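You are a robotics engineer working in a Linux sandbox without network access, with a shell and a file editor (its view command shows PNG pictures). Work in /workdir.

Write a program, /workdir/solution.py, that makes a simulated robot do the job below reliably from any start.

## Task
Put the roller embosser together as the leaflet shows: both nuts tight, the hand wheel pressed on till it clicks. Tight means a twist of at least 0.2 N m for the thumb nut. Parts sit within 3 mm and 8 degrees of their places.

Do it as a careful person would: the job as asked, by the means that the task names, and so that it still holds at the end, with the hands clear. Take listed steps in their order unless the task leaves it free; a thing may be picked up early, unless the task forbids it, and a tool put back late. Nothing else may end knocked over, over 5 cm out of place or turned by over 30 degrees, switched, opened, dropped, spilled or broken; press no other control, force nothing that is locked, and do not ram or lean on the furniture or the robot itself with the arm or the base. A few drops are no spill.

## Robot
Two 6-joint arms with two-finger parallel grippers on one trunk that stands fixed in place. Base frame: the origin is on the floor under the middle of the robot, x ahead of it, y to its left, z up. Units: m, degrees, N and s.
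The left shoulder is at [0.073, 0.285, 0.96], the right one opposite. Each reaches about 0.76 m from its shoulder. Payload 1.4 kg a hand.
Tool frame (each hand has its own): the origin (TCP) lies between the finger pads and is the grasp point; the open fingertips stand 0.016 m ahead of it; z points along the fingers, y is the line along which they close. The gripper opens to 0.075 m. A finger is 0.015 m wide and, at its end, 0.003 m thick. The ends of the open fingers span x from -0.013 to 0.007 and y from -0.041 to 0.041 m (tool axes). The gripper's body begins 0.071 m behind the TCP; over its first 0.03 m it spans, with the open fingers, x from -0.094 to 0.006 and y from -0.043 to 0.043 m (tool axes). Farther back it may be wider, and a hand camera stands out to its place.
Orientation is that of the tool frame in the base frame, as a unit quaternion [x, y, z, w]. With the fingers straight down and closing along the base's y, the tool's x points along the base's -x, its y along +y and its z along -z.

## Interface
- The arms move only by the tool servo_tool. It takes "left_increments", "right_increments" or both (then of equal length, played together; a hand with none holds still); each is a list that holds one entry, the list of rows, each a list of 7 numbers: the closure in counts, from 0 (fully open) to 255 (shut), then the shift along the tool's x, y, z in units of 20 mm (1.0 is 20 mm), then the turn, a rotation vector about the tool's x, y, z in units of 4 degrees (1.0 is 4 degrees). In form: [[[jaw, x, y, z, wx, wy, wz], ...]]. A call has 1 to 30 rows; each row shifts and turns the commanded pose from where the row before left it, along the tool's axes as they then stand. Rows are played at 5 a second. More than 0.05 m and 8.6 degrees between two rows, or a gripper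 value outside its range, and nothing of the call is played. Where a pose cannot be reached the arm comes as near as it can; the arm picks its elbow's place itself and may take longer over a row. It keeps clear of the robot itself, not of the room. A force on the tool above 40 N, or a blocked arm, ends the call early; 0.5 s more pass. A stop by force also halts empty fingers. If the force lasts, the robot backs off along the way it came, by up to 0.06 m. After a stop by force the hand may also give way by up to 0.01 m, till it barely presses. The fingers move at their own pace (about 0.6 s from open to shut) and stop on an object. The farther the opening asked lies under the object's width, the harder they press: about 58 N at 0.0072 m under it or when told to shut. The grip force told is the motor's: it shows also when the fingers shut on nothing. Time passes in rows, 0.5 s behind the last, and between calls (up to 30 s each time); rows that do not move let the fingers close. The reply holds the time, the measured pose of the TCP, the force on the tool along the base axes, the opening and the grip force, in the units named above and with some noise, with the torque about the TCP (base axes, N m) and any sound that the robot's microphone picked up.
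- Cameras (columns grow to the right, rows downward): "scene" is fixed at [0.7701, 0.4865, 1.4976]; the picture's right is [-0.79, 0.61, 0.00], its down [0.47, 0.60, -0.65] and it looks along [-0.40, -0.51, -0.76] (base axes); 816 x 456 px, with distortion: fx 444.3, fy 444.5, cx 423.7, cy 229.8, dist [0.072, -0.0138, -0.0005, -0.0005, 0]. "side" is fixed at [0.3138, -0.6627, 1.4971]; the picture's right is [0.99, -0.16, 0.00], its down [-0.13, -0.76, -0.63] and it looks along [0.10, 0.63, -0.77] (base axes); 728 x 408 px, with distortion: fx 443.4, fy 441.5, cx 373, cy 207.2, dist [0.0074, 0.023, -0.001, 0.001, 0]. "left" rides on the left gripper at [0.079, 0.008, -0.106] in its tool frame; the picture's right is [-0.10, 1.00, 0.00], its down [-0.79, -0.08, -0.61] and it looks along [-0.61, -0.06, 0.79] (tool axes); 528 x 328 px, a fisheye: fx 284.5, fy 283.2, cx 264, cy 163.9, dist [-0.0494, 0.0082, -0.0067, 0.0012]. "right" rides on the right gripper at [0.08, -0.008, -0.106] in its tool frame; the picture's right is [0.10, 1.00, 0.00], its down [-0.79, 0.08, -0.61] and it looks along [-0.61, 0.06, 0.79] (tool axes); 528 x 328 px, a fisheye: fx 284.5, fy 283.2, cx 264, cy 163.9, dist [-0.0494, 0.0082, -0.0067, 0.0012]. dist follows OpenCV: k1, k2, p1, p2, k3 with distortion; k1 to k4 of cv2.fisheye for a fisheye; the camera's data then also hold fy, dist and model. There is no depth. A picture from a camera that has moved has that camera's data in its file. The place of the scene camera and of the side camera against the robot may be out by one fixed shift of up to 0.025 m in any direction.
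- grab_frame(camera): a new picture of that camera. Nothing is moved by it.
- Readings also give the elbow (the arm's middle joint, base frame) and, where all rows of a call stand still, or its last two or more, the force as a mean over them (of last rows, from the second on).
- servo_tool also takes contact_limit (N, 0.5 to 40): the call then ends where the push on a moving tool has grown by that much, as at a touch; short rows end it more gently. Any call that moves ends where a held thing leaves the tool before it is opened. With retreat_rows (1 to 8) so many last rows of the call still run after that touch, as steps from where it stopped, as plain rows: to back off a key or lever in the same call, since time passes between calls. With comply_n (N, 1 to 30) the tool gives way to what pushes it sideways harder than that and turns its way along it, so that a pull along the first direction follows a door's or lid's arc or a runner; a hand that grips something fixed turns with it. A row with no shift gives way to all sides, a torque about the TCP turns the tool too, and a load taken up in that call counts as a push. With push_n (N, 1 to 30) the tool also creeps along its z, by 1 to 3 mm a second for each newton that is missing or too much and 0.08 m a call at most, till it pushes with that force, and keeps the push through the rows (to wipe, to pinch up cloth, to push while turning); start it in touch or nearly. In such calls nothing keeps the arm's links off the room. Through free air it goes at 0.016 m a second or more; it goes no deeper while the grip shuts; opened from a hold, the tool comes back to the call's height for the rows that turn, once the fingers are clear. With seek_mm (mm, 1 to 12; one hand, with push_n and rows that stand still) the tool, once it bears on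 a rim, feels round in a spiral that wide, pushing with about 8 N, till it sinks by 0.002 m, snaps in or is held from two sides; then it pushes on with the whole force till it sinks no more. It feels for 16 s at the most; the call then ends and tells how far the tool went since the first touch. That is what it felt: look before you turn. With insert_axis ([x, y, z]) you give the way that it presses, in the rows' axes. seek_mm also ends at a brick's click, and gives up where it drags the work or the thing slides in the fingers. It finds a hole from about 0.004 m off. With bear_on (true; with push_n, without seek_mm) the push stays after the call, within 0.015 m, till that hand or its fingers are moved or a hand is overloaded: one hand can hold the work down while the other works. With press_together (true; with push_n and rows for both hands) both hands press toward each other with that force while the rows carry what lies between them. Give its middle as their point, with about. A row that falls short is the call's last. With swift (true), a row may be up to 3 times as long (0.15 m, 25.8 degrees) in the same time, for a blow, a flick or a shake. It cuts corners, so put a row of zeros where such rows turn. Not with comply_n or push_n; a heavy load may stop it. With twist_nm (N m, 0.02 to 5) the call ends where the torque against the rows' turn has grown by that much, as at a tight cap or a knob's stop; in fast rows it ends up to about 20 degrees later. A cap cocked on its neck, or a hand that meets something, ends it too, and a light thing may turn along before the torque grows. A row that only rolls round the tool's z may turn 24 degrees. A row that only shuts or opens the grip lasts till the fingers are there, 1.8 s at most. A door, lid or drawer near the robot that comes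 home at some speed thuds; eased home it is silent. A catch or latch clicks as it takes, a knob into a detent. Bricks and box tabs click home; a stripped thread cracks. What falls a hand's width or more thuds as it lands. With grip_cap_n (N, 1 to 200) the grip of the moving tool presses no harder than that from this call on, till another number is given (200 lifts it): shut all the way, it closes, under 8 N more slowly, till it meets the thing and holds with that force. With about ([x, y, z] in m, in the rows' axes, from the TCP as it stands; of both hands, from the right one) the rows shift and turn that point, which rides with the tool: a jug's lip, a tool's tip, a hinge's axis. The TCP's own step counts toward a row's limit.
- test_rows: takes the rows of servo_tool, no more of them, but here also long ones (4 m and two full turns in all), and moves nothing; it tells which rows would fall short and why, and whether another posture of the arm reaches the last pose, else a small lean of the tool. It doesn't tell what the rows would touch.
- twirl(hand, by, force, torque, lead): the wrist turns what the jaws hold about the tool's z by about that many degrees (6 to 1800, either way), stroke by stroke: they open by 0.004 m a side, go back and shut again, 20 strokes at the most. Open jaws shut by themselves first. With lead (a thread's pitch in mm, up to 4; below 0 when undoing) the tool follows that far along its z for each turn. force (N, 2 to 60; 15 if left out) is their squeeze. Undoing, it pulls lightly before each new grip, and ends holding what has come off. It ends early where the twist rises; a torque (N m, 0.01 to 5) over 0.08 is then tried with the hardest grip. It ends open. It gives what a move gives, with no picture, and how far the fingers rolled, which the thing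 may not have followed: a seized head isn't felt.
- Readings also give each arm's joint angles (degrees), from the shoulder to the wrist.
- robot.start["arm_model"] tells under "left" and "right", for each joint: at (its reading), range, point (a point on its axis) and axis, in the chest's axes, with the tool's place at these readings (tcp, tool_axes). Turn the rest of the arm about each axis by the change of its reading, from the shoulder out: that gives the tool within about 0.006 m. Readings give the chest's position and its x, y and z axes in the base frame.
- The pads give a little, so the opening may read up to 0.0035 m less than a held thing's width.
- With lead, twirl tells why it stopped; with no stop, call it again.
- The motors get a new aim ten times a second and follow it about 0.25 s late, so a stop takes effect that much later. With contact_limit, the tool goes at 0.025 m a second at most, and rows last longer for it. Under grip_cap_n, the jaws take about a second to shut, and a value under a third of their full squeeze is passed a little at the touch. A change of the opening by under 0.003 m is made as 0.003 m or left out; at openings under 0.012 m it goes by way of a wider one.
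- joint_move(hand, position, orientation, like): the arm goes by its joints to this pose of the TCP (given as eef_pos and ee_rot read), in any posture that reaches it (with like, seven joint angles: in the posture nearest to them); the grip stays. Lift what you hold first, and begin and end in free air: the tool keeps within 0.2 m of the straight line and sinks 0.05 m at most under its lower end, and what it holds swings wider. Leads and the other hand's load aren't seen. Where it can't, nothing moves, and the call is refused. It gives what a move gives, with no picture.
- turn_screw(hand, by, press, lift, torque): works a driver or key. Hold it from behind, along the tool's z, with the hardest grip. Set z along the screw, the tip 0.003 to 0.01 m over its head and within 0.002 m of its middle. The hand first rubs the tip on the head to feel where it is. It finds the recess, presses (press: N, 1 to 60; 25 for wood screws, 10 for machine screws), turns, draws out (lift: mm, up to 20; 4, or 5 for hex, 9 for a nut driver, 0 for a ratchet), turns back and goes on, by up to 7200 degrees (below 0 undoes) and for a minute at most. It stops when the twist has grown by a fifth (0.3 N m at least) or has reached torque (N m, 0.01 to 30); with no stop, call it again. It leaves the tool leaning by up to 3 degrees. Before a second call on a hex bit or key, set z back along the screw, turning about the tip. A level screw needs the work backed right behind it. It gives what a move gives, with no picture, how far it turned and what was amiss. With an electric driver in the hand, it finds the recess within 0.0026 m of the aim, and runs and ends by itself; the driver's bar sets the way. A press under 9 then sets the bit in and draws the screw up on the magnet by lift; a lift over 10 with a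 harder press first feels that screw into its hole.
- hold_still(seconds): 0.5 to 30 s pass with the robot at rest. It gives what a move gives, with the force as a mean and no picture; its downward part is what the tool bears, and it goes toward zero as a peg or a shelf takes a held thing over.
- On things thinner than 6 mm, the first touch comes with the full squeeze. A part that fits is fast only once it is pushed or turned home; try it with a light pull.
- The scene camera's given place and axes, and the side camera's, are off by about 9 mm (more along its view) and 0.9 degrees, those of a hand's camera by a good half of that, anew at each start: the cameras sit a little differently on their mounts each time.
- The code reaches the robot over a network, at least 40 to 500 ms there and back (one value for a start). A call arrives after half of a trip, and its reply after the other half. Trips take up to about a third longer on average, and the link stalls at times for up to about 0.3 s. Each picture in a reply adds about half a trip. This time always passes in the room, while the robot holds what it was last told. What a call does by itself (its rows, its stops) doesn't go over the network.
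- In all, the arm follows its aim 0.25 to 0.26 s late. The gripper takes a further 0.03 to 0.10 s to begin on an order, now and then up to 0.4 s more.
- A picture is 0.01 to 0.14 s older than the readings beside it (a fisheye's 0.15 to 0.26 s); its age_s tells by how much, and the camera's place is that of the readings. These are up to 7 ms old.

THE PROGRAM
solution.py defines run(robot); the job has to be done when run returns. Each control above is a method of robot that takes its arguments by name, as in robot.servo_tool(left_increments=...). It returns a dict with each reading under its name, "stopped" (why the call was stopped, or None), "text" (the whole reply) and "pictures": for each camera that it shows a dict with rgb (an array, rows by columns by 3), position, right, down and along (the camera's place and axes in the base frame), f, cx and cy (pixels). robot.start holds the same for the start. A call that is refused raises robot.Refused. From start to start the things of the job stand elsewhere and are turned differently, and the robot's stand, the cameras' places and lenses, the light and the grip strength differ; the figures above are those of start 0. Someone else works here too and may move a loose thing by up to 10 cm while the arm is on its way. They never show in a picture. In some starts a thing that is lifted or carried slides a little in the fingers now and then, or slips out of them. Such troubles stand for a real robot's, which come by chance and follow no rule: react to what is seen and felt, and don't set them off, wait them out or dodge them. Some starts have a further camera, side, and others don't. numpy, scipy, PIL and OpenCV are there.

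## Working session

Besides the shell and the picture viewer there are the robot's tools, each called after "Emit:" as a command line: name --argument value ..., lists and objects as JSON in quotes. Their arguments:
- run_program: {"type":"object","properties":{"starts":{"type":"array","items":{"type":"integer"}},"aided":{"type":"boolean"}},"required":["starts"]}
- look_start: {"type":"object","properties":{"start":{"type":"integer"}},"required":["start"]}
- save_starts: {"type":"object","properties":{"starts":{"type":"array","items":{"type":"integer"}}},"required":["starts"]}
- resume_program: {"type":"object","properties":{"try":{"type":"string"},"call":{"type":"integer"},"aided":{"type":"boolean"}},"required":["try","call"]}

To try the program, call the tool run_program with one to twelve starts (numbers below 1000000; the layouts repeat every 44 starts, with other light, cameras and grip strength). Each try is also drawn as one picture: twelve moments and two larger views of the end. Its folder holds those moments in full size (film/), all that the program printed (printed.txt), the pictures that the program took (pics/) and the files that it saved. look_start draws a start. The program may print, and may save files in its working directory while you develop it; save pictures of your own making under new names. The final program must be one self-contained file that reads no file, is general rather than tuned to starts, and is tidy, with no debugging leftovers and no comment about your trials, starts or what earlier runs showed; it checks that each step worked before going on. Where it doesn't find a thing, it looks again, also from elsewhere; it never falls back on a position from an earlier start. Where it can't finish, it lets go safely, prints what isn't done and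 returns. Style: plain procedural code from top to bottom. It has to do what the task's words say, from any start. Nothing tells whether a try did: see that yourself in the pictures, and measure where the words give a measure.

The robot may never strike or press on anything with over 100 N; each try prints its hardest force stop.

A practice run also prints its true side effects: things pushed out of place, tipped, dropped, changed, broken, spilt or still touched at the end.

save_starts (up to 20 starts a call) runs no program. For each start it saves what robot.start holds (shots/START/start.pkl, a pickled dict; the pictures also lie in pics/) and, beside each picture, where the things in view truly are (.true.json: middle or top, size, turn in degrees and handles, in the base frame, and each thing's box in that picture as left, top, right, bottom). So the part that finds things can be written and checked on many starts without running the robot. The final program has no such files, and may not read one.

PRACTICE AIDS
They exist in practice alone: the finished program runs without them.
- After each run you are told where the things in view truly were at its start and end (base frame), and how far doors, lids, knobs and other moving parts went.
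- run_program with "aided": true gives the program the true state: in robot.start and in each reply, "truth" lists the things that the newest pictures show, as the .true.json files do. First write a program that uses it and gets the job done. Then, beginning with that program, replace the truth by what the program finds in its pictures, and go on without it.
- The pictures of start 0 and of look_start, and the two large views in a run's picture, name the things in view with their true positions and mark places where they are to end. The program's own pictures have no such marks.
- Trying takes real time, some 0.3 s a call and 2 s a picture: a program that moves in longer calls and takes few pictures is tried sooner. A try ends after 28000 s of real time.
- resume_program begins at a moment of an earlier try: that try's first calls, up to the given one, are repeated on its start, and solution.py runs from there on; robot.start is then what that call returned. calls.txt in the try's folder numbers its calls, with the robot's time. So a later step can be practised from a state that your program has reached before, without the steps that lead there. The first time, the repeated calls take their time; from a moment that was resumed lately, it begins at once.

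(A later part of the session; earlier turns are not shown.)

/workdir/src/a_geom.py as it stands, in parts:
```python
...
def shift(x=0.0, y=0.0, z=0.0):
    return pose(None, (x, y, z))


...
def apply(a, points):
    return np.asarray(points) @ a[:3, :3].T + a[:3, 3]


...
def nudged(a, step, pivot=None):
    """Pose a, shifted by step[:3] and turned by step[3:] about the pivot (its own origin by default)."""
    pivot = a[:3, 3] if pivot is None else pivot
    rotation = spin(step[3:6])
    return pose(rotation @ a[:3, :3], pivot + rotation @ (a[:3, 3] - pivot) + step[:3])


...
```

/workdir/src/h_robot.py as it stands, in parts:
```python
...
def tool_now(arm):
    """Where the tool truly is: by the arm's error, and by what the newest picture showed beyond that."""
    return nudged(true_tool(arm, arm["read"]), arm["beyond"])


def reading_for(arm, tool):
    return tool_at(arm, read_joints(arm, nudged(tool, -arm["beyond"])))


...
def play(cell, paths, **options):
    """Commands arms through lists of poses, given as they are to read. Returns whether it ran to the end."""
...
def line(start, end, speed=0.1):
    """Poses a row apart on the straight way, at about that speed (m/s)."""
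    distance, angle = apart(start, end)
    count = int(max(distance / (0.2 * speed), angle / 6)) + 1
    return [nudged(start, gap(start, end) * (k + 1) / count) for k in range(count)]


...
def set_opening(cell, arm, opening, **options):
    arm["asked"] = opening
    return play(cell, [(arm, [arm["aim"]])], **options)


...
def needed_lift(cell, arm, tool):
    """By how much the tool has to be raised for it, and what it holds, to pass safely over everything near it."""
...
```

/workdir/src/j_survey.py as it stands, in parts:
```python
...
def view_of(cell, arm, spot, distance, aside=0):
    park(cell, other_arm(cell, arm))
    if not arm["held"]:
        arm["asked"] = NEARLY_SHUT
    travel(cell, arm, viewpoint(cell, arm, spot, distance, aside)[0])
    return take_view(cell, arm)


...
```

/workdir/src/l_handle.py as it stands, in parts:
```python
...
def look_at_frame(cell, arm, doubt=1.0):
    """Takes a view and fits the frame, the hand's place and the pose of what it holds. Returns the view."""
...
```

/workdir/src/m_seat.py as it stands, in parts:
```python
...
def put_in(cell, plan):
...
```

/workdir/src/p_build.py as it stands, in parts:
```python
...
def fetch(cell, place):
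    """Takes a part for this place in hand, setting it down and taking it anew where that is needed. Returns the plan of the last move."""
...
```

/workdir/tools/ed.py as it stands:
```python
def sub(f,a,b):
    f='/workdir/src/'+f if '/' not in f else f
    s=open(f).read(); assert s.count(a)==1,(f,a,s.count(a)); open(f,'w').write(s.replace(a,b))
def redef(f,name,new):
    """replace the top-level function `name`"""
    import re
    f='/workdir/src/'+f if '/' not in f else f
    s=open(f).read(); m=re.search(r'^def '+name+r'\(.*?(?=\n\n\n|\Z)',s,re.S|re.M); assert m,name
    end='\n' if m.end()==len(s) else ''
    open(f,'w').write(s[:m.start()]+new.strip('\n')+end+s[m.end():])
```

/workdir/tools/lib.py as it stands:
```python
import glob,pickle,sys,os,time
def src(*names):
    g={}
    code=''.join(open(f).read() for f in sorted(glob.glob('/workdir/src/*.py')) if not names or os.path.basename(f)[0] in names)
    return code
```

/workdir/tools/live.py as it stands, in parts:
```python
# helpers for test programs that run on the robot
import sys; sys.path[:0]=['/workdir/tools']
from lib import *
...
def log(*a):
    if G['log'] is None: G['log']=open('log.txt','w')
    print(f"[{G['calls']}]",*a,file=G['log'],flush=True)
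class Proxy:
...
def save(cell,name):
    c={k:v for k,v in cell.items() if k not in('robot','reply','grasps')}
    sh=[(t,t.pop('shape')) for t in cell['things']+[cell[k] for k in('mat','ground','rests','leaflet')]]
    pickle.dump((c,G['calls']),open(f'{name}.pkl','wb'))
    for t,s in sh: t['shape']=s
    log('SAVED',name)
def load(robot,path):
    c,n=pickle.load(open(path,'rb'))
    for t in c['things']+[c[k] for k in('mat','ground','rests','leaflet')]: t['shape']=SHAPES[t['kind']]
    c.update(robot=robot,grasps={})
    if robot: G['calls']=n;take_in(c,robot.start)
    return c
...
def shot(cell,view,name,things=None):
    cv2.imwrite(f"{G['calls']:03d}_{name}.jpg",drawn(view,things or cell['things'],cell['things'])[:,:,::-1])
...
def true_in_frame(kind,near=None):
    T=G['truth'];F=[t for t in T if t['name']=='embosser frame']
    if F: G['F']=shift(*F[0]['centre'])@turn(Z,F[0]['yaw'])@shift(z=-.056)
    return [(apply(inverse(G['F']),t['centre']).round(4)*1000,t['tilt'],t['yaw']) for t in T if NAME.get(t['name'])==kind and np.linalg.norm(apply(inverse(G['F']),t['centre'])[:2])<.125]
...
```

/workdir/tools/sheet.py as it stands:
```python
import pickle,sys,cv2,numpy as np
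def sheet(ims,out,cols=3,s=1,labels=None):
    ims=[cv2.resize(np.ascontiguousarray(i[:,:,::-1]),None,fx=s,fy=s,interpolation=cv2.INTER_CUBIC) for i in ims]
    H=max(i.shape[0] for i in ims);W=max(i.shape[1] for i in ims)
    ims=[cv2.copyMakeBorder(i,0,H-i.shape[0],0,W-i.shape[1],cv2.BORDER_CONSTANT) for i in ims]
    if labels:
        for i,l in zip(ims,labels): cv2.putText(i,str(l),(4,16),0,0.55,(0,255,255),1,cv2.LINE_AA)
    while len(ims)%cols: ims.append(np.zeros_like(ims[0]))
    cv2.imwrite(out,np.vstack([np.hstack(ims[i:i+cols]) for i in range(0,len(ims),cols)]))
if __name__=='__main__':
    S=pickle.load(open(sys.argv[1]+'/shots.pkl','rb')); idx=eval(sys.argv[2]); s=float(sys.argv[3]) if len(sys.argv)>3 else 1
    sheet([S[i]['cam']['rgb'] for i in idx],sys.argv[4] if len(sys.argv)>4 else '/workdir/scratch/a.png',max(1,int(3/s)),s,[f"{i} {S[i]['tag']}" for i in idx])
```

```bash
cd /workdir; grep -vE "   r0.0" runs/019_start32/log.txt | cut -c1-200 | head -90
```

```text
[24] PLAN lower half bearing right cost 72 moves 2 rise 0.0
[26] hover 0.58 [ 0.7  -0.08 -0.13 -0.    0.    0.53] beyond [-0.09 -1.35 -0.21 -0.26 -0.02 -0.04]
[37] PLAN lower half bearing left cost 12 moves 1 rise 5.5
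[40] hover 0.56 [ 0.95  0.58 -0.33  0.   -0.    0.04] beyond [-0.57  1.39 -1.13  0.16  0.01  0.11]
[48] look F0.60 P0.51/412 slip [ 0.41  0.21  0.28  0.16 -0.59 -0.6 ] at [ 1.4  -0.06 80.71  0.95 -0.11  0.45] true [(array([ 2. ,  0.5, 81.5]), 0)]
[67] DONE lower half bearing True [(array([-80.,  17.,  31.]), 0, 89.0)]
[67] SAVED s0
[67] PLAN lower half bearing right cost 82 moves 2 rise 0.0
[70] hover 0.55 [ 0.89  0.22  0.06  0.   -0.    0.36] beyond [-0.81 -1.06  0.03 -0.13  0.09  0.03]
[83] PLAN lower half bearing right cost 19 moves 1 rise 10.2
[85] hover 0.51 [ 1.33 -1.02 -0.04  0.   -0.   -0.86] beyond [-0.74 -0.55 -0.26 -0.02 -0.11  0.1 ]
[94] look F0.58 P0.47/429 slip [-0.66  0.07 -0.32 -0.57  2.15  0.33] at [ 0.3   0.36 80.3  -2.1   0.96  0.17] true [(array([ 0. ,  1.5, 80.5]), 0)]
[100]    r1.5 [ 0.18 -0.84 63.71  0.17  0.43  0.01] [2.4, 4.4, 0.6]
[102]    r1.5 [-0.8  -1.8  54.11  0.4   0.53  0.03] [3.6, 4.1, -1.3]
[104]    r1.5 [-0.7  -0.89 46.62  0.51  0.54 -0.09] [0.8, 0.5, -2.0]
[106]    r1.5 [-1.59 -1.9  38.97  0.39  0.29  0.11] [2.2, 2.0, 0.2]
[108]    r1.5 [-1.78 -1.88 30.06  0.39  0.29  0.11] [1.5, 2.3, -0.4]
[110]    r1.5 [-1.78 -1.66 22.08  0.62  0.41  0.01] [5.0, 6.0, -1.7]
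[112]    r1.5 [-1.67 -1.53 13.39  0.73  0.4   0.02] [6.1, 5.5, -0.9]
[114]    r1.5 [-1.8  -1.69  8.46  0.5   0.3  -0.  ] [3.0, 2.3, 0.5]
[119] DONE lower half bearing True [(array([-80.,  18.,  31.]), 0, 89.0), (array([80., 18., 31.]), 0, 90.0)]
[119] SAVED s1
[119] PLAN rubber roller left cost 40 moves 1 rise 0.0
[122] hover 0.39 [ 0.48 -0.33  0.28 -0.03  0.    0.39] beyond [-0.47 -0.59 -0.25 -0.04  0.08 -0.11]
[129] look F0.57 P0.43/613 slip [-0.92 -0.16  0.06 -0.   -0.85  0.29] at [-3.32 -0.18 68.73  0.06  1.23 -0.91] true [(array([ 6. , -0.5, 69.5]), 91)]
[132] look F0.53 P0.42/478 slip [-1.15 -0.16  0.47 -0.   -1.25  0.21] at [-0.04 -1.25 16.73  0.24  0.44  0.04] true [(array([10. , -0.5, 18.5]), 89)]
[142] DONE rubber roller True [(array([ 12.,  46., 111.]), 85, -121.0)]
[142] SAVED s2
[142] PLAN double bearing left cost 6 moves 1 rise 0.5
[144] hover 0.56 [ 0.37 -0.63 -0.59 -0.02 -0.01  0.52] beyond [-0.99 -0.22 -0.73  0.19  0.02  0.01]
[152] look F0.57 P0.59/538 slip [ 0.37 -0.   -0.18  0.24  0.11 -0.24] at [ 1.29 -1.35 64.65  0.06 -0.04  0.22] true [(array([ 2. , -0.5, 65.5]), 0)]
[169] DONE double bearing True [(array([  3.,  28., 117.]), 5, -115.0)]
[169] SAVED s3
[169] PLAN double bearing right cost 9 moves 1 rise 0.7
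[172] hover 0.54 [ 0.06  0.06 -0.45  0.   -0.   -0.19] beyond [-0.77 -0.62  0.07  0.02 -0.01 -0.06]
[179] look F0.56 P0.57/572 slip [-1.34 -0.06 -0.19 -0.2   0.16 -0.17] at [ 0.25  0.33 67.35 -0.02  0.51  0.57] true [(array([ 0. ,  0.5, 67.5]), 1)]
[183]    r1.5 [ 0.93 -0.11 55.49  0.32  0.54  0.12] [2.0, 3.0, 3.9]
[184]    r2.5 [ 0.58 -0.3  44.24 -0.03  0.22 -0.03] [4.6, 5.1, -0.8]
[194]    r1.5 [-0.02 -0.44  0.55  0.21  0.65  0.13] [1.9, 1.7, 1.4]
[199] DONE double bearing True [(array([ 14.,  14., 121.]), 8, -35.0)]
[199] SAVED s4
[199] PLAN flower roller left cost 14 moves 1 rise 0.5
[201] NOTE heard: thud, thud, thud
[201] HEARD heard: thud, thud, thud
[202] hover 0.61 [-0.2   0.24  0.61 -0.03  0.   -0.08] beyond [-0.42 -0.25 -0.31  0.11  0.04 -0.05]
[209] look F0.55 P0.42/595 slip [ 0.12  0.21 -1.71  0.    1.39 -0.11] at [-1.34 -3.25 40.44 -0.96  0.86  0.62] true [(array([-1. , -3.5, 41.5]), 90)]
[214] look F0.55 P0.48/588 slip [ 0.06  0.36 -1.73  0.    1.24 -0.38] at [ 0.61 -0.28 19.3   0.49 -0.35 -0.02] true [(array([ 1. , -0.5, 20.5]), 92)]
[220]    r1.5 [ 1.05 -1.63 -2.96 -0.15  0.13 -0.02] [0.1, 1.0, -3.9]
[225] DONE flower roller True [(array([ 4., 15., 56.]), 78, 38.0)]
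[225] SAVED s5
[225] PLAN upper half bearing left cost 12 moves 1 rise 3.0
[227] hover 0.55 [ 1.24 -0.33 -0.58  0.   -0.   -0.3 ] beyond [ 0.65  0.84 -0.66  0.27 -0.05 -0.08]
[233] look F0.56 P0.47/301 slip [ 0.34 -0.01  0.26 -0.39 -1.28 -0.04] at [-0.13  1.46 36.7   1.54  0.86  0.48] true [(array([-0. ,  1.5, 38.5]), 180)]
[246] DONE upper half bearing True [(array([-80.,  17.,  31.]), 0, 90.0), (array([81., 17., 31.]), 0, 90.0), (array([-80.,  17.,  49.]), 176, -90.0)]
[246] SAVED s6
[246] PLAN upper half bearing right cost 68 moves 2 rise 0.0
[248] NOTE heard: thud
[248] HEARD heard: thud
[249] hover 0.60 [ 0.86  0.1  -0.08  0.   -0.    0.21] beyond [-0.01 -0.75 -0.09 -0.12 -0.   -0.01]
[260] PLAN upper half bearing left cost 12 moves 1 rise 3.0
[263] hover 0.58 [ 0.66 -0.72 -0.13  0.   -0.    0.15] beyond [-0.11  0.86 -0.79  0.25  0.08  0.29]
[272] look F0.52 P0.44/308 slip [ 0.27  0.01  0.27  0.01 -0.56 -0.67] at [ 3.35  0.68 36.73  0.85  0.12  0.31] true [(array([  1. ,  -0.5, -43.5]), 0)]
[282] DONE upper half bearing True [(array([-80.,  17.,  31.]), 0, 90.0), (array([81., 17., 62.]), 177, 90.0), (array([81., 17., 31.]), 0, 90.0), (array([-79.,  17.,  64.]), 178, -90.0)]
[282] SAVED s7
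[282] PLAN spring pad left cost 20 moves 1 rise 0.7
[284] hover 0.49 [ 0.16 -0.11 -0.2   0.    0.01  0.33] beyond [-0.12  2.08 -1.23  0.24 -0.25  0.16]
[292] look F0.47 P0.49/289 slip [-0.14  0.1  -0.33 -0.15  1.93  0.44] at [ 3.01  0.83 22.56 -1.6  -0.16 -0.61] true [(array([ 3. ,  1.5, 23.5]), 1)]
[302] DONE spring pad True [(array([-80.,  18.,  76.]), 1, 90.0)]
[302] SAVED s8
[302] PLAN spring pad right cost 11 moves 1 rise 0.0
[305] hover 0.63 [ 0.05  0.09  0.23  0.    0.   -0.05] beyond [-0.15 -0.44  0.12  0.04 -0.02  0.01]
[314] look F0.53 P0.48/318 slip [-0.78 -0.17 -0.3   0.13  3.14 -0.09] at [ 2.11 -0.55 23.91 -3.56 -0.25  0.47] true [(array([ 2. ,  0.5, 23.5]), 0)]
[318] look F0.53 P0.46/318 slip [-0.85 -0.16 -0.22  0.15  3.23 -0.04] at [ 0.65  1.56 17.25  0.13  0.39 -0.12] true [(array([ 1. ,  2.5, 17.5]), 3)]
[328] DONE spring pad True [(array([-80.,  18.,  77.]), 1, 90.0), (array([80., 17., 76.]), 2, 90.0)]
[328] SAVED s9
[328] PLAN top bridge left cost 11 moves 1 rise 0.0
[331] hover 0.85 [ 1.04  1.18  1.35 -0.54  1.53 -0.2 ] beyond [-0.66 -0.22 -0.62  0.06  0.07 -0.11]
[339] look F0.57 P0.65/386 slip [-1.04  0.09  0.49 -0.01 -2.84 -0.15] at [-0.99 -4.47 26.07 -0.59 -3.1   0.42] true [(array([ 0. , -4.5, 24. ]), 2)]
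[342] look F0.55 P0.77/422 slip [-1.03  0.2  -0.42  0.12 -3.64 -0.25] at [ 0.13 -0.   24.4  -0.03 -0.81  0.23] true [(array([ 1. , -0.5, 21. ]), 2)]
[349]    r1.5 [ 0.99  0.66  5.25  0.36 -0.12  0.41] [0.0, 1.3, 1.8]
[350]    r2.5 [ 0.9   0.71  5.25  0.68 -0.12  0.25] [-1.7, 0.9, 3.1]
[351]    r3.5 [0.97 0.51 5.14 0.84 0.19 0.26] [-4.2, 3.5, 2.6]
[352]    r4.5 [1.17 0.31 5.14 0.92 0.26 0.42] [-2.8, 2.9, 1.8]
[353]    r5.5 [1.19 0.25 5.34 1.24 0.26 0.26] [-1.2, 2.6, 3.0]
[354]    r6.5 [ 1.59 -0.3   5.36  1.08  0.41  0.27] [-2.3, 2.9, 2.2]
[359] DONE top bridge False [(array([ 1., 17., 98.]), 0, -90.0)]
[359] SAVED s10
```

View /workdir/runs/019_start32/film.png

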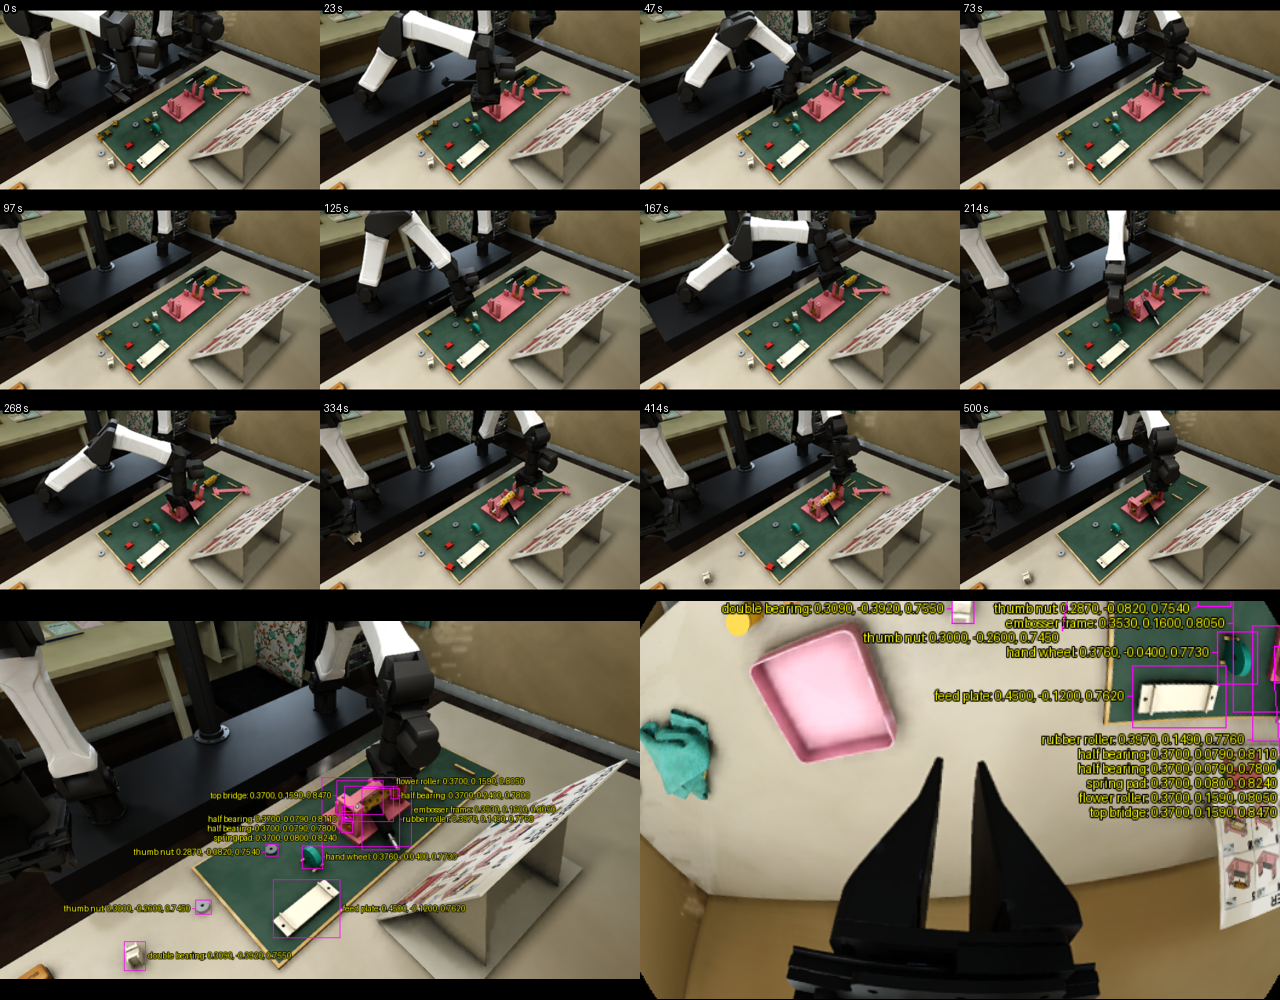

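```bash
cd /workdir; cat > /tmp/e.py <<'EOF'
import sys; sys.path.insert(0,'/workdir/tools')
from ed import *
redef('l_handle.py','let_go','''
def let_go(cell, arm, opening, away):
    """Opens the fingers, draws the hand back so far, and raises it clear of everything."""
    set_opening(cell, arm, opening)
    arm["held"] = None
    back = shift(*away) @ tool_now(arm)
    way = [reading_for(arm, tool) for tool in (back, shift(z=needed_lift(cell, arm, back)) @ back)]
    way = [nudged(arm["aim"], gap(arm["read"], reading)) for reading in way]
    play(cell, [(arm, line(arm["aim"], way[0], 0.06) + line(way[0], way[1], 0.12))])
''')
EOF
python3 /tmp/e.py
cat > solution.py <<'EOF'
import sys; sys.path.insert(0,'/workdir/tools')
from live import *
def run(robot):
    cell=load(Proxy(robot),'/workdir/runs/019_start32/s1.pkl')
    for i,S in list(enumerate(SEATS[:11]))[2:]:
        plan=fetch(cell,S);t=plan['thing']
        ok=put_in(cell,plan);t['seat']=S;t['pose']=cell['frame']['pose']@S['pose']
        v=view_of(cell,plan['arm'],apply(cell['frame']['pose'],(0,.0175,.05)),.2);v=look_at_frame(cell,plan['arm']);shot(cell,v,'check')
        log('DONE',S['name'],ok,true_in_frame(S['kind']));save(cell,f's{i}')
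EOF
```

```text
(no output)
```

Emit:
resume_program --try "019_start32" --call 119 --aided true

```text
start 32: the program ran to its end; ended at 547 s after 261 calls; force stops 0; side effects: none; picture: runs/020_start32/film.png
truly, at the start (base frame, m): embosser frame middle [0.353, 0.16, 0.805], turned -90.0 degrees; half bearing middle [0.219, -0.142, 0.756], turned -126.0 degrees; double bearing middle [0.314, 0.01, 0.764], turned -115.0 degrees; half bearing middle [0.24, -0.192, 0.756], turned -90.0 degrees; spring pad middle [0.354, -0.165, 0.755], turned -3.0 degrees; half bearing middle [0.239, -0.226, 0.756], turned 92.0 degrees; double bearing middle [0.369, -0.257, 0.755], turned -115.0 degrees; half bearing middle [0.306, -0.03, 0.756], turned -90.0 degrees; spring pad middle [0.43, -0.217, 0.755], turned 112.0 degrees; rubber roller middle [0.254, 0.39, 0.764], turned 0.0 degrees; flower roller middle [0.331, 0.4, 0.764], turned -180.0 degrees; top bridge middle [0.451, 0.424, 0.752], turned 49.0 degrees; feed plate middle [0.45, -0.12, 0.762], turned -90.0 degrees; thumb nut middle [0.287, -0.082, 0.754], turned -113.0 degrees; thumb nut middle [0.3, -0.26, 0.745], turned -12.0 degrees; hand wheel middle [0.376, -0.04, 0.773], turned -180.0 degrees
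truly, at the end (base frame, m): embosser frame middle [0.353, 0.16, 0.805], turned -90.0 degrees; half bearing middle [0.37, 0.24, 0.78], turned 90.0 degrees; double bearing middle [0.37, 0.24, 0.802], turned -90.0 degrees; half bearing middle [0.37, 0.08, 0.824], turned 90.0 degrees; spring pad middle [0.37, 0.24, 0.837], turned 90.0 degrees; half bearing middle [0.37, 0.079, 0.78], turned 90.0 degrees; double bearing middle [0.37, 0.08, 0.802], turned -90.0 degrees; half bearing middle [0.37, 0.24, 0.824], turned -90.0 degrees; spring pad middle [0.37, 0.08, 0.837], turned 89.0 degrees; rubber roller middle [0.37, 0.149, 0.786], turned 0.0 degrees; flower roller middle [0.371, 0.16, 0.817], turned 0.0 degrees; top bridge middle [0.369, 0.159, 0.847], turned -90.0 degrees; feed plate middle [0.45, -0.12, 0.762], turned -90.0 degrees; thumb nut middle [0.287, -0.082, 0.754], turned -113.0 degrees; thumb nut middle [0.3, -0.26, 0.745], turned -12.0 degrees; hand wheel middle [0.376, -0.04, 0.773], turned 180.0 degrees
```

```bash
cd /workdir; grep -vE "   r0.0|SAVED" runs/020_start32/log.txt | cut -c1-200 | head -90; grep SAVED runs/020_start32/log.txt | tr '\n' ' '
```

```text
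[119] PLAN rubber roller left cost 40 moves 1 rise 0.0
[122] hover 0.42 [ 0.56 -0.23  0.16 -0.03  0.    0.36] beyond [-0.45 -0.64 -0.17 -0.04  0.07 -0.09]
[129] look F0.55 P0.46/606 slip [-0.59 -0.31  0.32 -0.01 -0.96  0.54] at [-3.46  0.24 68.33 -0.01  1.04 -1.14] true [(array([ 6. ,  0.5, 69.5]), 90)]
[134] look F0.54 P0.47/481 slip [-0.74 -0.31  0.74 -0.01 -1.24  0.48] at [ 0.84 -0.39 19.12  0.47  0.26  0.09] true [(array([11. ,  0.5, 20.5]), 89)]
[144] DONE rubber roller True [(array([11., 18., 38.]), 90, 0.0)]
[144] PLAN double bearing left cost 6 moves 1 rise 0.5
[146] hover 0.53 [ 0.36 -0.65 -0.46 -0.02 -0.01  0.53] beyond [-1.07 -0.34 -0.29  0.28  0.02  0.  ]
[155] look F0.59 P0.58/548 slip [ 0.95  0.21 -0.27  0.18 -0.85  0.23] at [ 1.59 -0.02 60.61  1.63 -0.25 -0.09] true [(array([ 2. ,  1.5, 61.5]), 1)]
[161]    r1.5 [-0.09 -0.77 48.04  0.28 -0.11 -0.1 ] [-0.7, -0.1, 0.5]
[170]    r1.5 [ 0.28 -0.06  1.2   0.15 -0.22 -0.22] [1.5, 0.1, 2.3]
[175] DONE double bearing True [(array([-80.,  18.,  53.]), 0, -90.0)]
[175] PLAN double bearing right cost 9 moves 1 rise 0.7
[178] hover 0.56 [-0.04  0.21 -0.32  0.   -0.    0.15] beyond [-0.59 -0.59  0.17  0.03 -0.04 -0.04]
[184] look F0.59 P0.54/580 slip [-1.84  0.09  0.21  0.04  0.96  0.07] at [ 0.75  1.11 63.47 -1.29 -0.16 -0.06] true [(array([ 1. ,  1.5, 64.5]), 1)]
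[200]    r1.5 [-0.54 -0.8   3.77  0.32  0.66  0.16] [0.7, 1.8, 2.1]
[201]    r2.5 [-0.55 -0.58  3.8   0.55  0.88  0.19] [0.1, 2.8, 1.8]
[202]    r3.5 [0.04 0.02 3.83 0.66 1.   0.09] [3.1, 4.9, 2.5]
[203]    r4.5 [-0.46 -0.46  3.53  0.79  1.11  0.1 ] [1.5, 2.8, 2.2]
[204]    r5.5 [-0.66 -0.57  3.63  0.79  1.11  0.1 ] [1.5, 2.7, 1.5]
[205]    r6.5 [-0.65 -0.73  3.65  1.13  1.1   0.1 ] [1.5, 2.0, 1.1]
[210] DONE double bearing False [(array([-80.,  17.,  53.]), 0, -90.0), (array([80., 17., 53.]), 0, -90.0)]
[210] PLAN flower roller left cost 14 moves 1 rise 0.5
[213] hover 0.62 [-0.09  0.29  0.56 -0.03  0.   -0.18] beyond [-0.21 -0.4  -0.19  0.07  0.   -0.09]
[221] look F0.63 P0.53/595 slip [ 1.13 -0.11 -1.88 -0.    1.08 -0.35] at [-2.13 -6.33 35.63 -0.69  0.63  1.  ] true [(array([-1. , -5.5, 36.5]), 91)]
[226] look F0.59 P0.43/585 slip [ 0.84  0.12 -1.39 -0.01  0.79 -0.69] at [ 1.65  0.38 19.42  0.37 -0.75  0.15] true [(array([ 2. ,  0.5, 20.5]), 92)]
[236] DONE flower roller True [(array([ 0., 18., 68.]), 90, 0.0)]
[236] PLAN upper half bearing left cost 12 moves 1 rise 3.0
[238] hover 0.52 [ 0.87 -0.2  -0.41  0.   -0.   -0.43] beyond [ 0.27  0.87 -0.44  0.28 -0.06 -0.05]
[247] look F0.57 P0.41/301 slip [-0.76  0.3  -0.23  0.13 -1.81  0.16] at [ 0.46  0.56 29.97  2.29  0.02  0.2 ] true [(array([ 1. ,  1.5, 31.5]), 179)]
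[260] DONE upper half bearing True [(array([-80.,  18.,  31.]), 0, 90.0), (array([80., 18., 31.]), 0, 90.0), (array([-80.,  18.,  75.]), 180, -90.0)]
[260] PLAN upper half bearing right cost 68 moves 2 rise 0.0
[263] hover 0.64 [ 0.61  0.11 -0.12  0.   -0.   -0.35] beyond [ 0.05 -0.16 -0.17 -0.06  0.01  0.15]
[274] PLAN upper half bearing left cost 12 moves 1 rise 3.0
[277] hover 0.54 [-0.18 -0.78 -0.12  0.   -0.   -0.69] beyond [-0.37  0.77 -0.61  0.19  0.11  0.17]
[283] look F0.56 P0.37/305 slip [ 1.05 -0.17  0.13  0.22 -0.39  0.98] at [ 3.22 -1.23 31.88  1.11 -0.1  -1.26] true [(array([  0. ,   0.5, -43.5]), 0)]
[295] DONE upper half bearing True [(array([-80.,  17.,  31.]), 0, 90.0), (array([80., 17., 75.]), 180, 90.0), (array([80., 17., 31.]), 0, 90.0), (array([-80.,  17.,  75.]), 180, -90.0)]
[295] PLAN spring pad left cost 20 moves 1 rise 0.7
[297] hover 0.41 [ 0.05 -0.5  -0.35  0.    0.01  0.07] beyond [ 0.08  1.87 -0.99  0.19 -0.27  0.16]
[304] look F0.48 P0.45/281 slip [-0.39  0.1  -0.72 -0.07  1.98  0.26] at [ 0.87  0.2  18.59 -1.63 -0.1  -0.45] true [(array([ 1. ,  0.5, 19.5]), 0)]
[310]    r1.5 [ 1.77  3.98 11.79  1.3   0.08  0.11] [0.0, 0.2, 4.2]
[311]    r2.5 [ 1.98  4.41 11.79  1.76 -0.03  0.09] [0.2, 1.2, 4.0]
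[312]    r3.5 [ 2.28  4.82 11.68  1.98  0.04  0.23] [-0.9, 2.4, 2.3]
[313]    r4.5 [ 2.48  5.04 11.81  2.56  0.25  0.29] [-0.9, 1.5, 1.8]
[314]    r5.5 [ 2.79  5.03 11.86  2.45  0.35  0.32] [-2.5, 1.7, 3.9]
[315]    r6.5 [ 2.88  4.94 11.75  2.69  0.43  0.46] [-1.1, 1.5, 2.0]
[320] DONE spring pad False [(array([-78.,  18.,  95.]), 31, 85.0)]
[320] PLAN spring pad right cost 11 moves 1 rise 0.0
[323] hover 0.66 [ 0.06  0.03  0.15  0.    0.   -0.33] beyond [-0.14 -0.44  0.02  0.04  0.02 -0.01]
[330] look F0.55 P0.49/305 slip [-0.99 -0.05  0.21 -0.04  3.04 -0.15] at [-0.36  0.89 20.51 -3.57  0.12  0.43] true [(array([ 0. ,  0.5, 20.5]), 1)]
[334] look F0.56 P0.46/307 slip [-0.9  -0.07  0.04  0.07  3.35 -0.17] at [ 0.23  0.08 17.46 -0.03  0.3   0.08] true [(array([ 0. ,  0.5, 17.5]), 3)]
[345] DONE spring pad True [(array([-78.,  18.,  95.]), 31, 85.0), (array([80., 17., 88.]), 0, 89.0)]
[345] PLAN top bridge left cost 11 moves 1 rise 0.0
[348] hover 0.88 [-0.37 -1.16  2.03 -0.02  0.55 -0.25] beyond [-0.53  0.04 -0.32  0.06  0.06 -0.04]
[355] look F0.61 P0.71/459 slip [-3.09 -0.01  1.34 -0.33 -0.72 -0.08] at [-0.51 -3.06 19.67 -0.06 -0.76  1.25] true [(array([ 1. , -3.5, 18. ]), 0)]
[361]    r1.5 [ 1.01  0.48 19.62  0.58 -0.08 -0.34] [-0.5, 1.8, 1.7]
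[362]    r2.5 [ 1.04  0.44 19.66  0.98 -0.16 -0.42] [-2.4, 1.8, 2.7]
[363]    r3.5 [ 1.97  0.04 19.74  1.05 -0.1  -0.17] [-2.5, 2.0, 1.0]
[364]    r4.5 [ 2.79 -0.49 19.59  1.05  0.05 -0.17] [-3.4, 3.1, 1.6]
[365]    r5.5 [ 3.83  0.03 19.62  1.21  0.03 -0.09] [-1.3, 1.6, 2.2]
[366]    r6.5 [ 0.19 -1.56 13.86  0.74  1.    0.18] [-0.7, 1.7, 0.6]
[370]    r1.5 [-0.26 -0.64  3.77  0.98  0.46 -0.16] [-1.3, 2.8, 1.5]
[371]    r2.5 [-0.35 -0.4   3.76  1.22  0.39 -0.15] [-0.5, 1.4, 2.7]
[372]    r3.5 [-0.54 -0.62  3.77  1.14  0.31 -0.32] [-1.1, 0.5, 1.8]
[373]    r4.5 [-0.23 -0.99  3.65  1.21  0.38  0.01] [-0.3, 2.1, 1.4]
[374]    r5.5 [ 0.5  -1.16  3.58  1.45  0.44  0.17] [-1.7, 4.5, 2.0]
[375]    r6.5 [ 0.71 -1.27  3.48  1.45  0.44  0.17] [-2.2, 5.6, 2.2]
[380] DONE top bridge False [(array([ 1., 16., 98.]), 0, -90.0)]
[144] SAVED s2 [175] SAVED s3 [210] SAVED s4 [236] SAVED s5 [260] SAVED s6 [295] SAVED s7 [320] SAVED s8 [345] SAVED s9 [380] SAVED s10 
```

```bash
cd /workdir; awk -F'[][]' '($2>=304 && $2<=311)||($2>=334&&$2<=345)||($2>=355&&$2<=371)||($2>=134&&$2<=144)||($2>=226&&$2<=236)||($2>=247&&$2<=260)||($2>=196&&$2<=201)' runs/020_start32/log.txt | cut -c1-160 | grep " r[0-9]"; python3 - <<'EOF'
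import cv2,numpy as np
d='/workdir/runs/020_start32/'
ims=[cv2.imread(d+n) for n in ('144_check.jpg','210_check.jpg','320_check.jpg','380_check.jpg')]
ims=[i[0:460,130:930] for i in ims]
cv2.imwrite('/workdir/scratch/a.png',np.vstack([np.hstack(ims[:2]),np.hstack(ims[2:])]))
EOF
```

```text
[138]    r0.0 [ 0.62 -0.06  4.26 -0.03 -0.07 -0.04] [-3.6, 1.5, -0.6]
[139]    r0.0 [ 0.63  0.03  1.66 -0.03 -0.24 -0.18] [-1.2, -0.8, 0.1]
[196]    r0.0 [-0.99 -1.08 16.14  0.09  0.55  0.26] [0.5, 0.0, 0.6]
[197]    r0.0 [-0.72 -1.01 11.14  0.09  0.43  0.25] [0.4, 0.4, 1.8]
[198]    r0.0 [-0.95 -0.85  5.93  0.09  0.43  0.25] [-0.2, 0.1, 0.2]
[199]    r0.0 [-1.23 -1.92  3.62  0.09  0.43  0.25] [-4.9, -6.5, 2.0]
[200]    r1.5 [-0.54 -0.8   3.77  0.32  0.66  0.16] [0.7, 1.8, 2.1]
[201]    r2.5 [-0.55 -0.58  3.8   0.55  0.88  0.19] [0.1, 2.8, 1.8]
[230]    r0.0 [ 0.26  1.96  5.26  0.15 -0.16 -0.16] [0.3, -0.1, -1.8]
[231]    r0.0 [-0.14  0.99  2.68 -0.01 -0.01 -0.16] [-0.7, 0.7, -2.4]
[251]    r0.0 [-0.31  1.45 25.33  0.04  0.06  0.06] [0.5, 1.0, 0.1]
[252]    r0.0 [-1.15  0.87 20.64 -0.18  0.06  0.17] [-0.4, -1.0, 0.4]
[253]    r0.0 [-1.25  0.83 15.09 -0.3   0.07  0.17] [-0.8, -0.1, -0.1]
[254]    r0.0 [-1.36  0.86  9.2  -0.52  0.07  0.17] [0.1, 0.1, 0.8]
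[255]    r0.0 [-1.24  0.98  3.97 -0.3   0.07  0.17] [0.2, -0.3, 0.5]
[308]    r0.0 [-0.33  2.56 11.97  0.51 -0.1   0.05] [-1.4, 0.8, 1.3]
[309]    r0.0 [ 0.52  3.87 12.22  0.86 -0.22  0.03] [-0.6, 0.6, 3.9]
[310]    r1.5 [ 1.77  3.98 11.79  1.3   0.08  0.11] [0.0, 0.2, 4.2]
[311]    r2.5 [ 1.98  4.41 11.79  1.76 -0.03  0.09] [0.2, 1.2, 4.0]
[338]    r0.0 [-0.82 -1.62 10.32  0.07 -0.02 -0.19] [1.6, 1.3, 1.2]
[339]    r0.0 [-0.44 -0.93  2.92 -0.04 -0.04  0.04] [0.0, 0.0, 1.8]
[340]    r0.0 [-0.94 -1.37  0.33  0.19  0.16  0.18] [4.9, 5.0, 3.5]
[359]    r0.0 [ 0.72  0.89 19.64  0.42 -0.39 -0.19] [-0.1, 0.0, 0.2]
[360]    r0.0 [ 0.62  1.   19.54  0.42 -0.39 -0.19] [-0.4, 0.5, 3.1]
[361]    r1.5 [ 1.01  0.48 19.62  0.58 -0.08 -0.34] [-0.5, 1.8, 1.7]
[362]    r2.5 [ 1.04  0.44 19.66  0.98 -0.16 -0.42] [-2.4, 1.8, 2.7]
[363]    r3.5 [ 1.97  0.04 19.74  1.05 -0.1  -0.17] [-2.5, 2.0, 1.0]
[364]    r4.5 [ 2.79 -0.49 19.59  1.05  0.05 -0.17] [-3.4, 3.1, 1.6]
[365]    r5.5 [ 3.83  0.03 19.62  1.21  0.03 -0.09] [-1.3, 1.6, 2.2]
[366]    r6.5 [ 0.19 -1.56 13.86  0.74  1.    0.18] [-0.7, 1.7, 0.6]
[367]    r0.0 [-1.71  0.25  8.49  0.67  0.95  0.02] [0.3, 0.0, -0.4]
[368]    r0.0 [-1.26  0.02  4.66  0.82  0.79 -0.07] [1.8, -0.7, 1.1]
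[369]    r0.0 [-0.61 -0.07  3.89  0.82  0.63 -0.15] [0.2, 0.2, 2.2]
[370]    r1.5 [-0.26 -0.64  3.77  0.98  0.46 -0.16] [-1.3, 2.8, 1.5]
[371]    r2.5 [-0.35 -0.4   3.76  1.22  0.39 -0.15] [-0.5, 1.4, 2.7]
```

View /workdir/scratch/a.png

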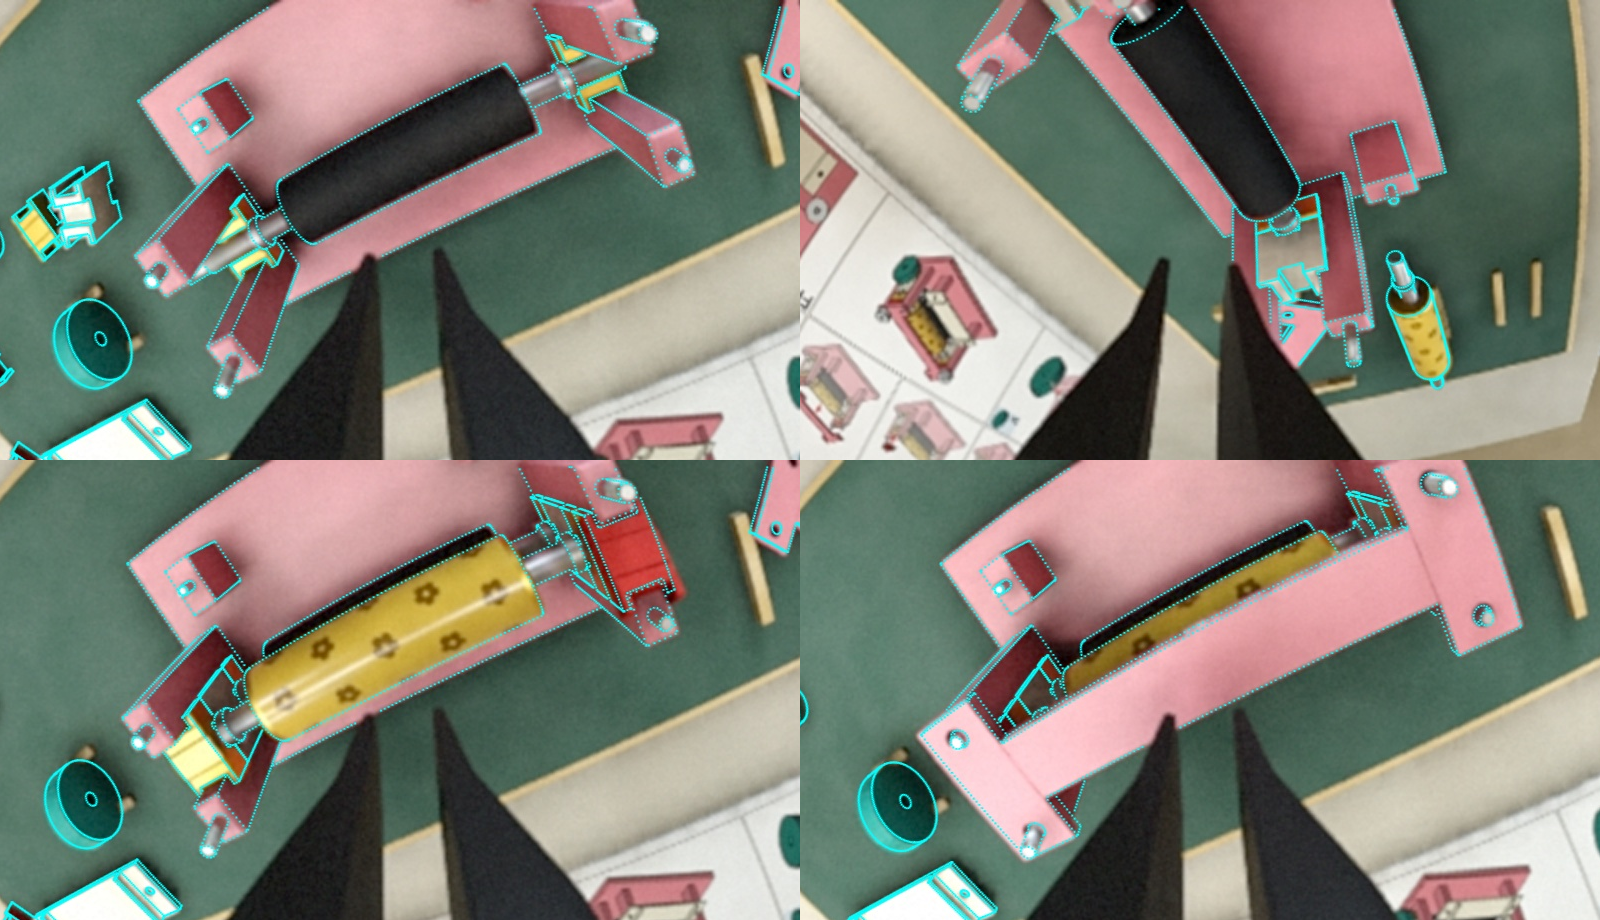

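```bash
cd /workdir; python3 - <<'EOF'
import json
T=json.load(open('shots/32/pics/000_scene.true.json'))
T=T if isinstance(T,list) else T['things']
for t in T: print({k:v for k,v in t.items() if k not in('box',)})
EOF
tail -5 runs/020_start32/printed.txt; tail -3 runs/020_start32/calls.txt
```

```text
{'name': 'embosser frame', 'centre': [0.353, 0.16, 0.805], 'size': [0.188, 0.125, 0.111], 'yaw': -90.0, 'tilt': 0, 'foot_top_z': [0.749, 0.86]}
{'name': 'half bearing', 'centre': [0.219, -0.142, 0.756], 'size': [0.019, 0.032, 0.014], 'yaw': -126.0, 'tilt': 0, 'foot_top_z': [0.749, 0.763]}
{'name': 'double bearing', 'centre': [0.314, 0.01, 0.764], 'size': [0.019, 0.032, 0.03], 'yaw': -115.0, 'tilt': 0, 'foot_top_z': [0.749, 0.779]}
{'name': 'half bearing', 'centre': [0.24, -0.192, 0.756], 'size': [0.019, 0.032, 0.014], 'yaw': -90.0, 'tilt': 180, 'foot_top_z': [0.749, 0.763]}
{'name': 'spring pad', 'centre': [0.354, -0.165, 0.755], 'size': [0.019, 0.032, 0.012], 'yaw': -3.0, 'tilt': 0, 'foot_top_z': [0.749, 0.761]}
{'name': 'half bearing', 'centre': [0.239, -0.226, 0.756], 'size': [0.019, 0.032, 0.014], 'yaw': 92.0, 'tilt': 0, 'foot_top_z': [0.749, 0.763]}
{'name': 'double bearing', 'centre': [0.369, -0.257, 0.755], 'size': [0.019, 0.032, 0.03], 'yaw': -115.0, 'tilt': 0, 'foot_top_z': [0.74, 0.77]}
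{'name': 'half bearing', 'centre': [0.306, -0.03, 0.756], 'size': [0.019, 0.032, 0.014], 'yaw': -90.0, 'tilt': 180, 'foot_top_z': [0.749, 0.763]}
{'name': 'spring pad', 'centre': [0.43, -0.217, 0.755], 'size': [0.019, 0.032, 0.012], 'yaw': 112.0, 'tilt': 0, 'foot_top_z': [0.749, 0.761]}
{'name': 'rubber roller', 'centre': [0.254, 0.39, 0.764], 'size': [0.03, 0.03, 0.203], 'yaw': 0.0, 'tilt': 90, 'foot_top_z': [0.748, 0.78]}
{'name': 'flower roller', 'centre': [0.331, 0.4, 0.764], 'size': [0.03, 0.03, 0.184], 'yaw': -180.0, 'tilt': 90, 'foot_top_z': [0.748, 0.78]}
{'name': 'top bridge', 'centre': [0.451, 0.424, 0.752], 'size': [0.184, 0.06, 0.006], 'yaw': 49.0, 'tilt': 0, 'foot_top_z': [0.749, 0.755]}
{'name': 'feed plate', 'centre': [0.45, -0.12, 0.762], 'size': [0.132, 0.044, 0.011], 'yaw': -90.0, 'tilt': 0, 'foot_top_z': [0.757, 0.768]}
{'name': 'thumb nut', 'centre': [0.287, -0.082, 0.754], 'size': [0.026, 0.026, 0.01], 'yaw': -113.0, 'tilt': 0, 'foot_top_z': [0.749, 0.759]}
{'name': 'thumb nut', 'centre': [0.3, -0.26, 0.745], 'size': [0.026, 0.026, 0.01], 'yaw': -12.0, 'tilt': 0, 'foot_top_z': [0.74, 0.75]}
{'name': 'hand wheel', 'centre': [0.376, -0.04, 0.773], 'size': [0.048, 0.048, 0.014], 'yaw': -180.0, 'tilt': 90, 'foot_top_z': [0.748, 0.798]}
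378 546.3 s servo_tool
379 546.5 s grab_frame
380 546.9 s grab_frame
```

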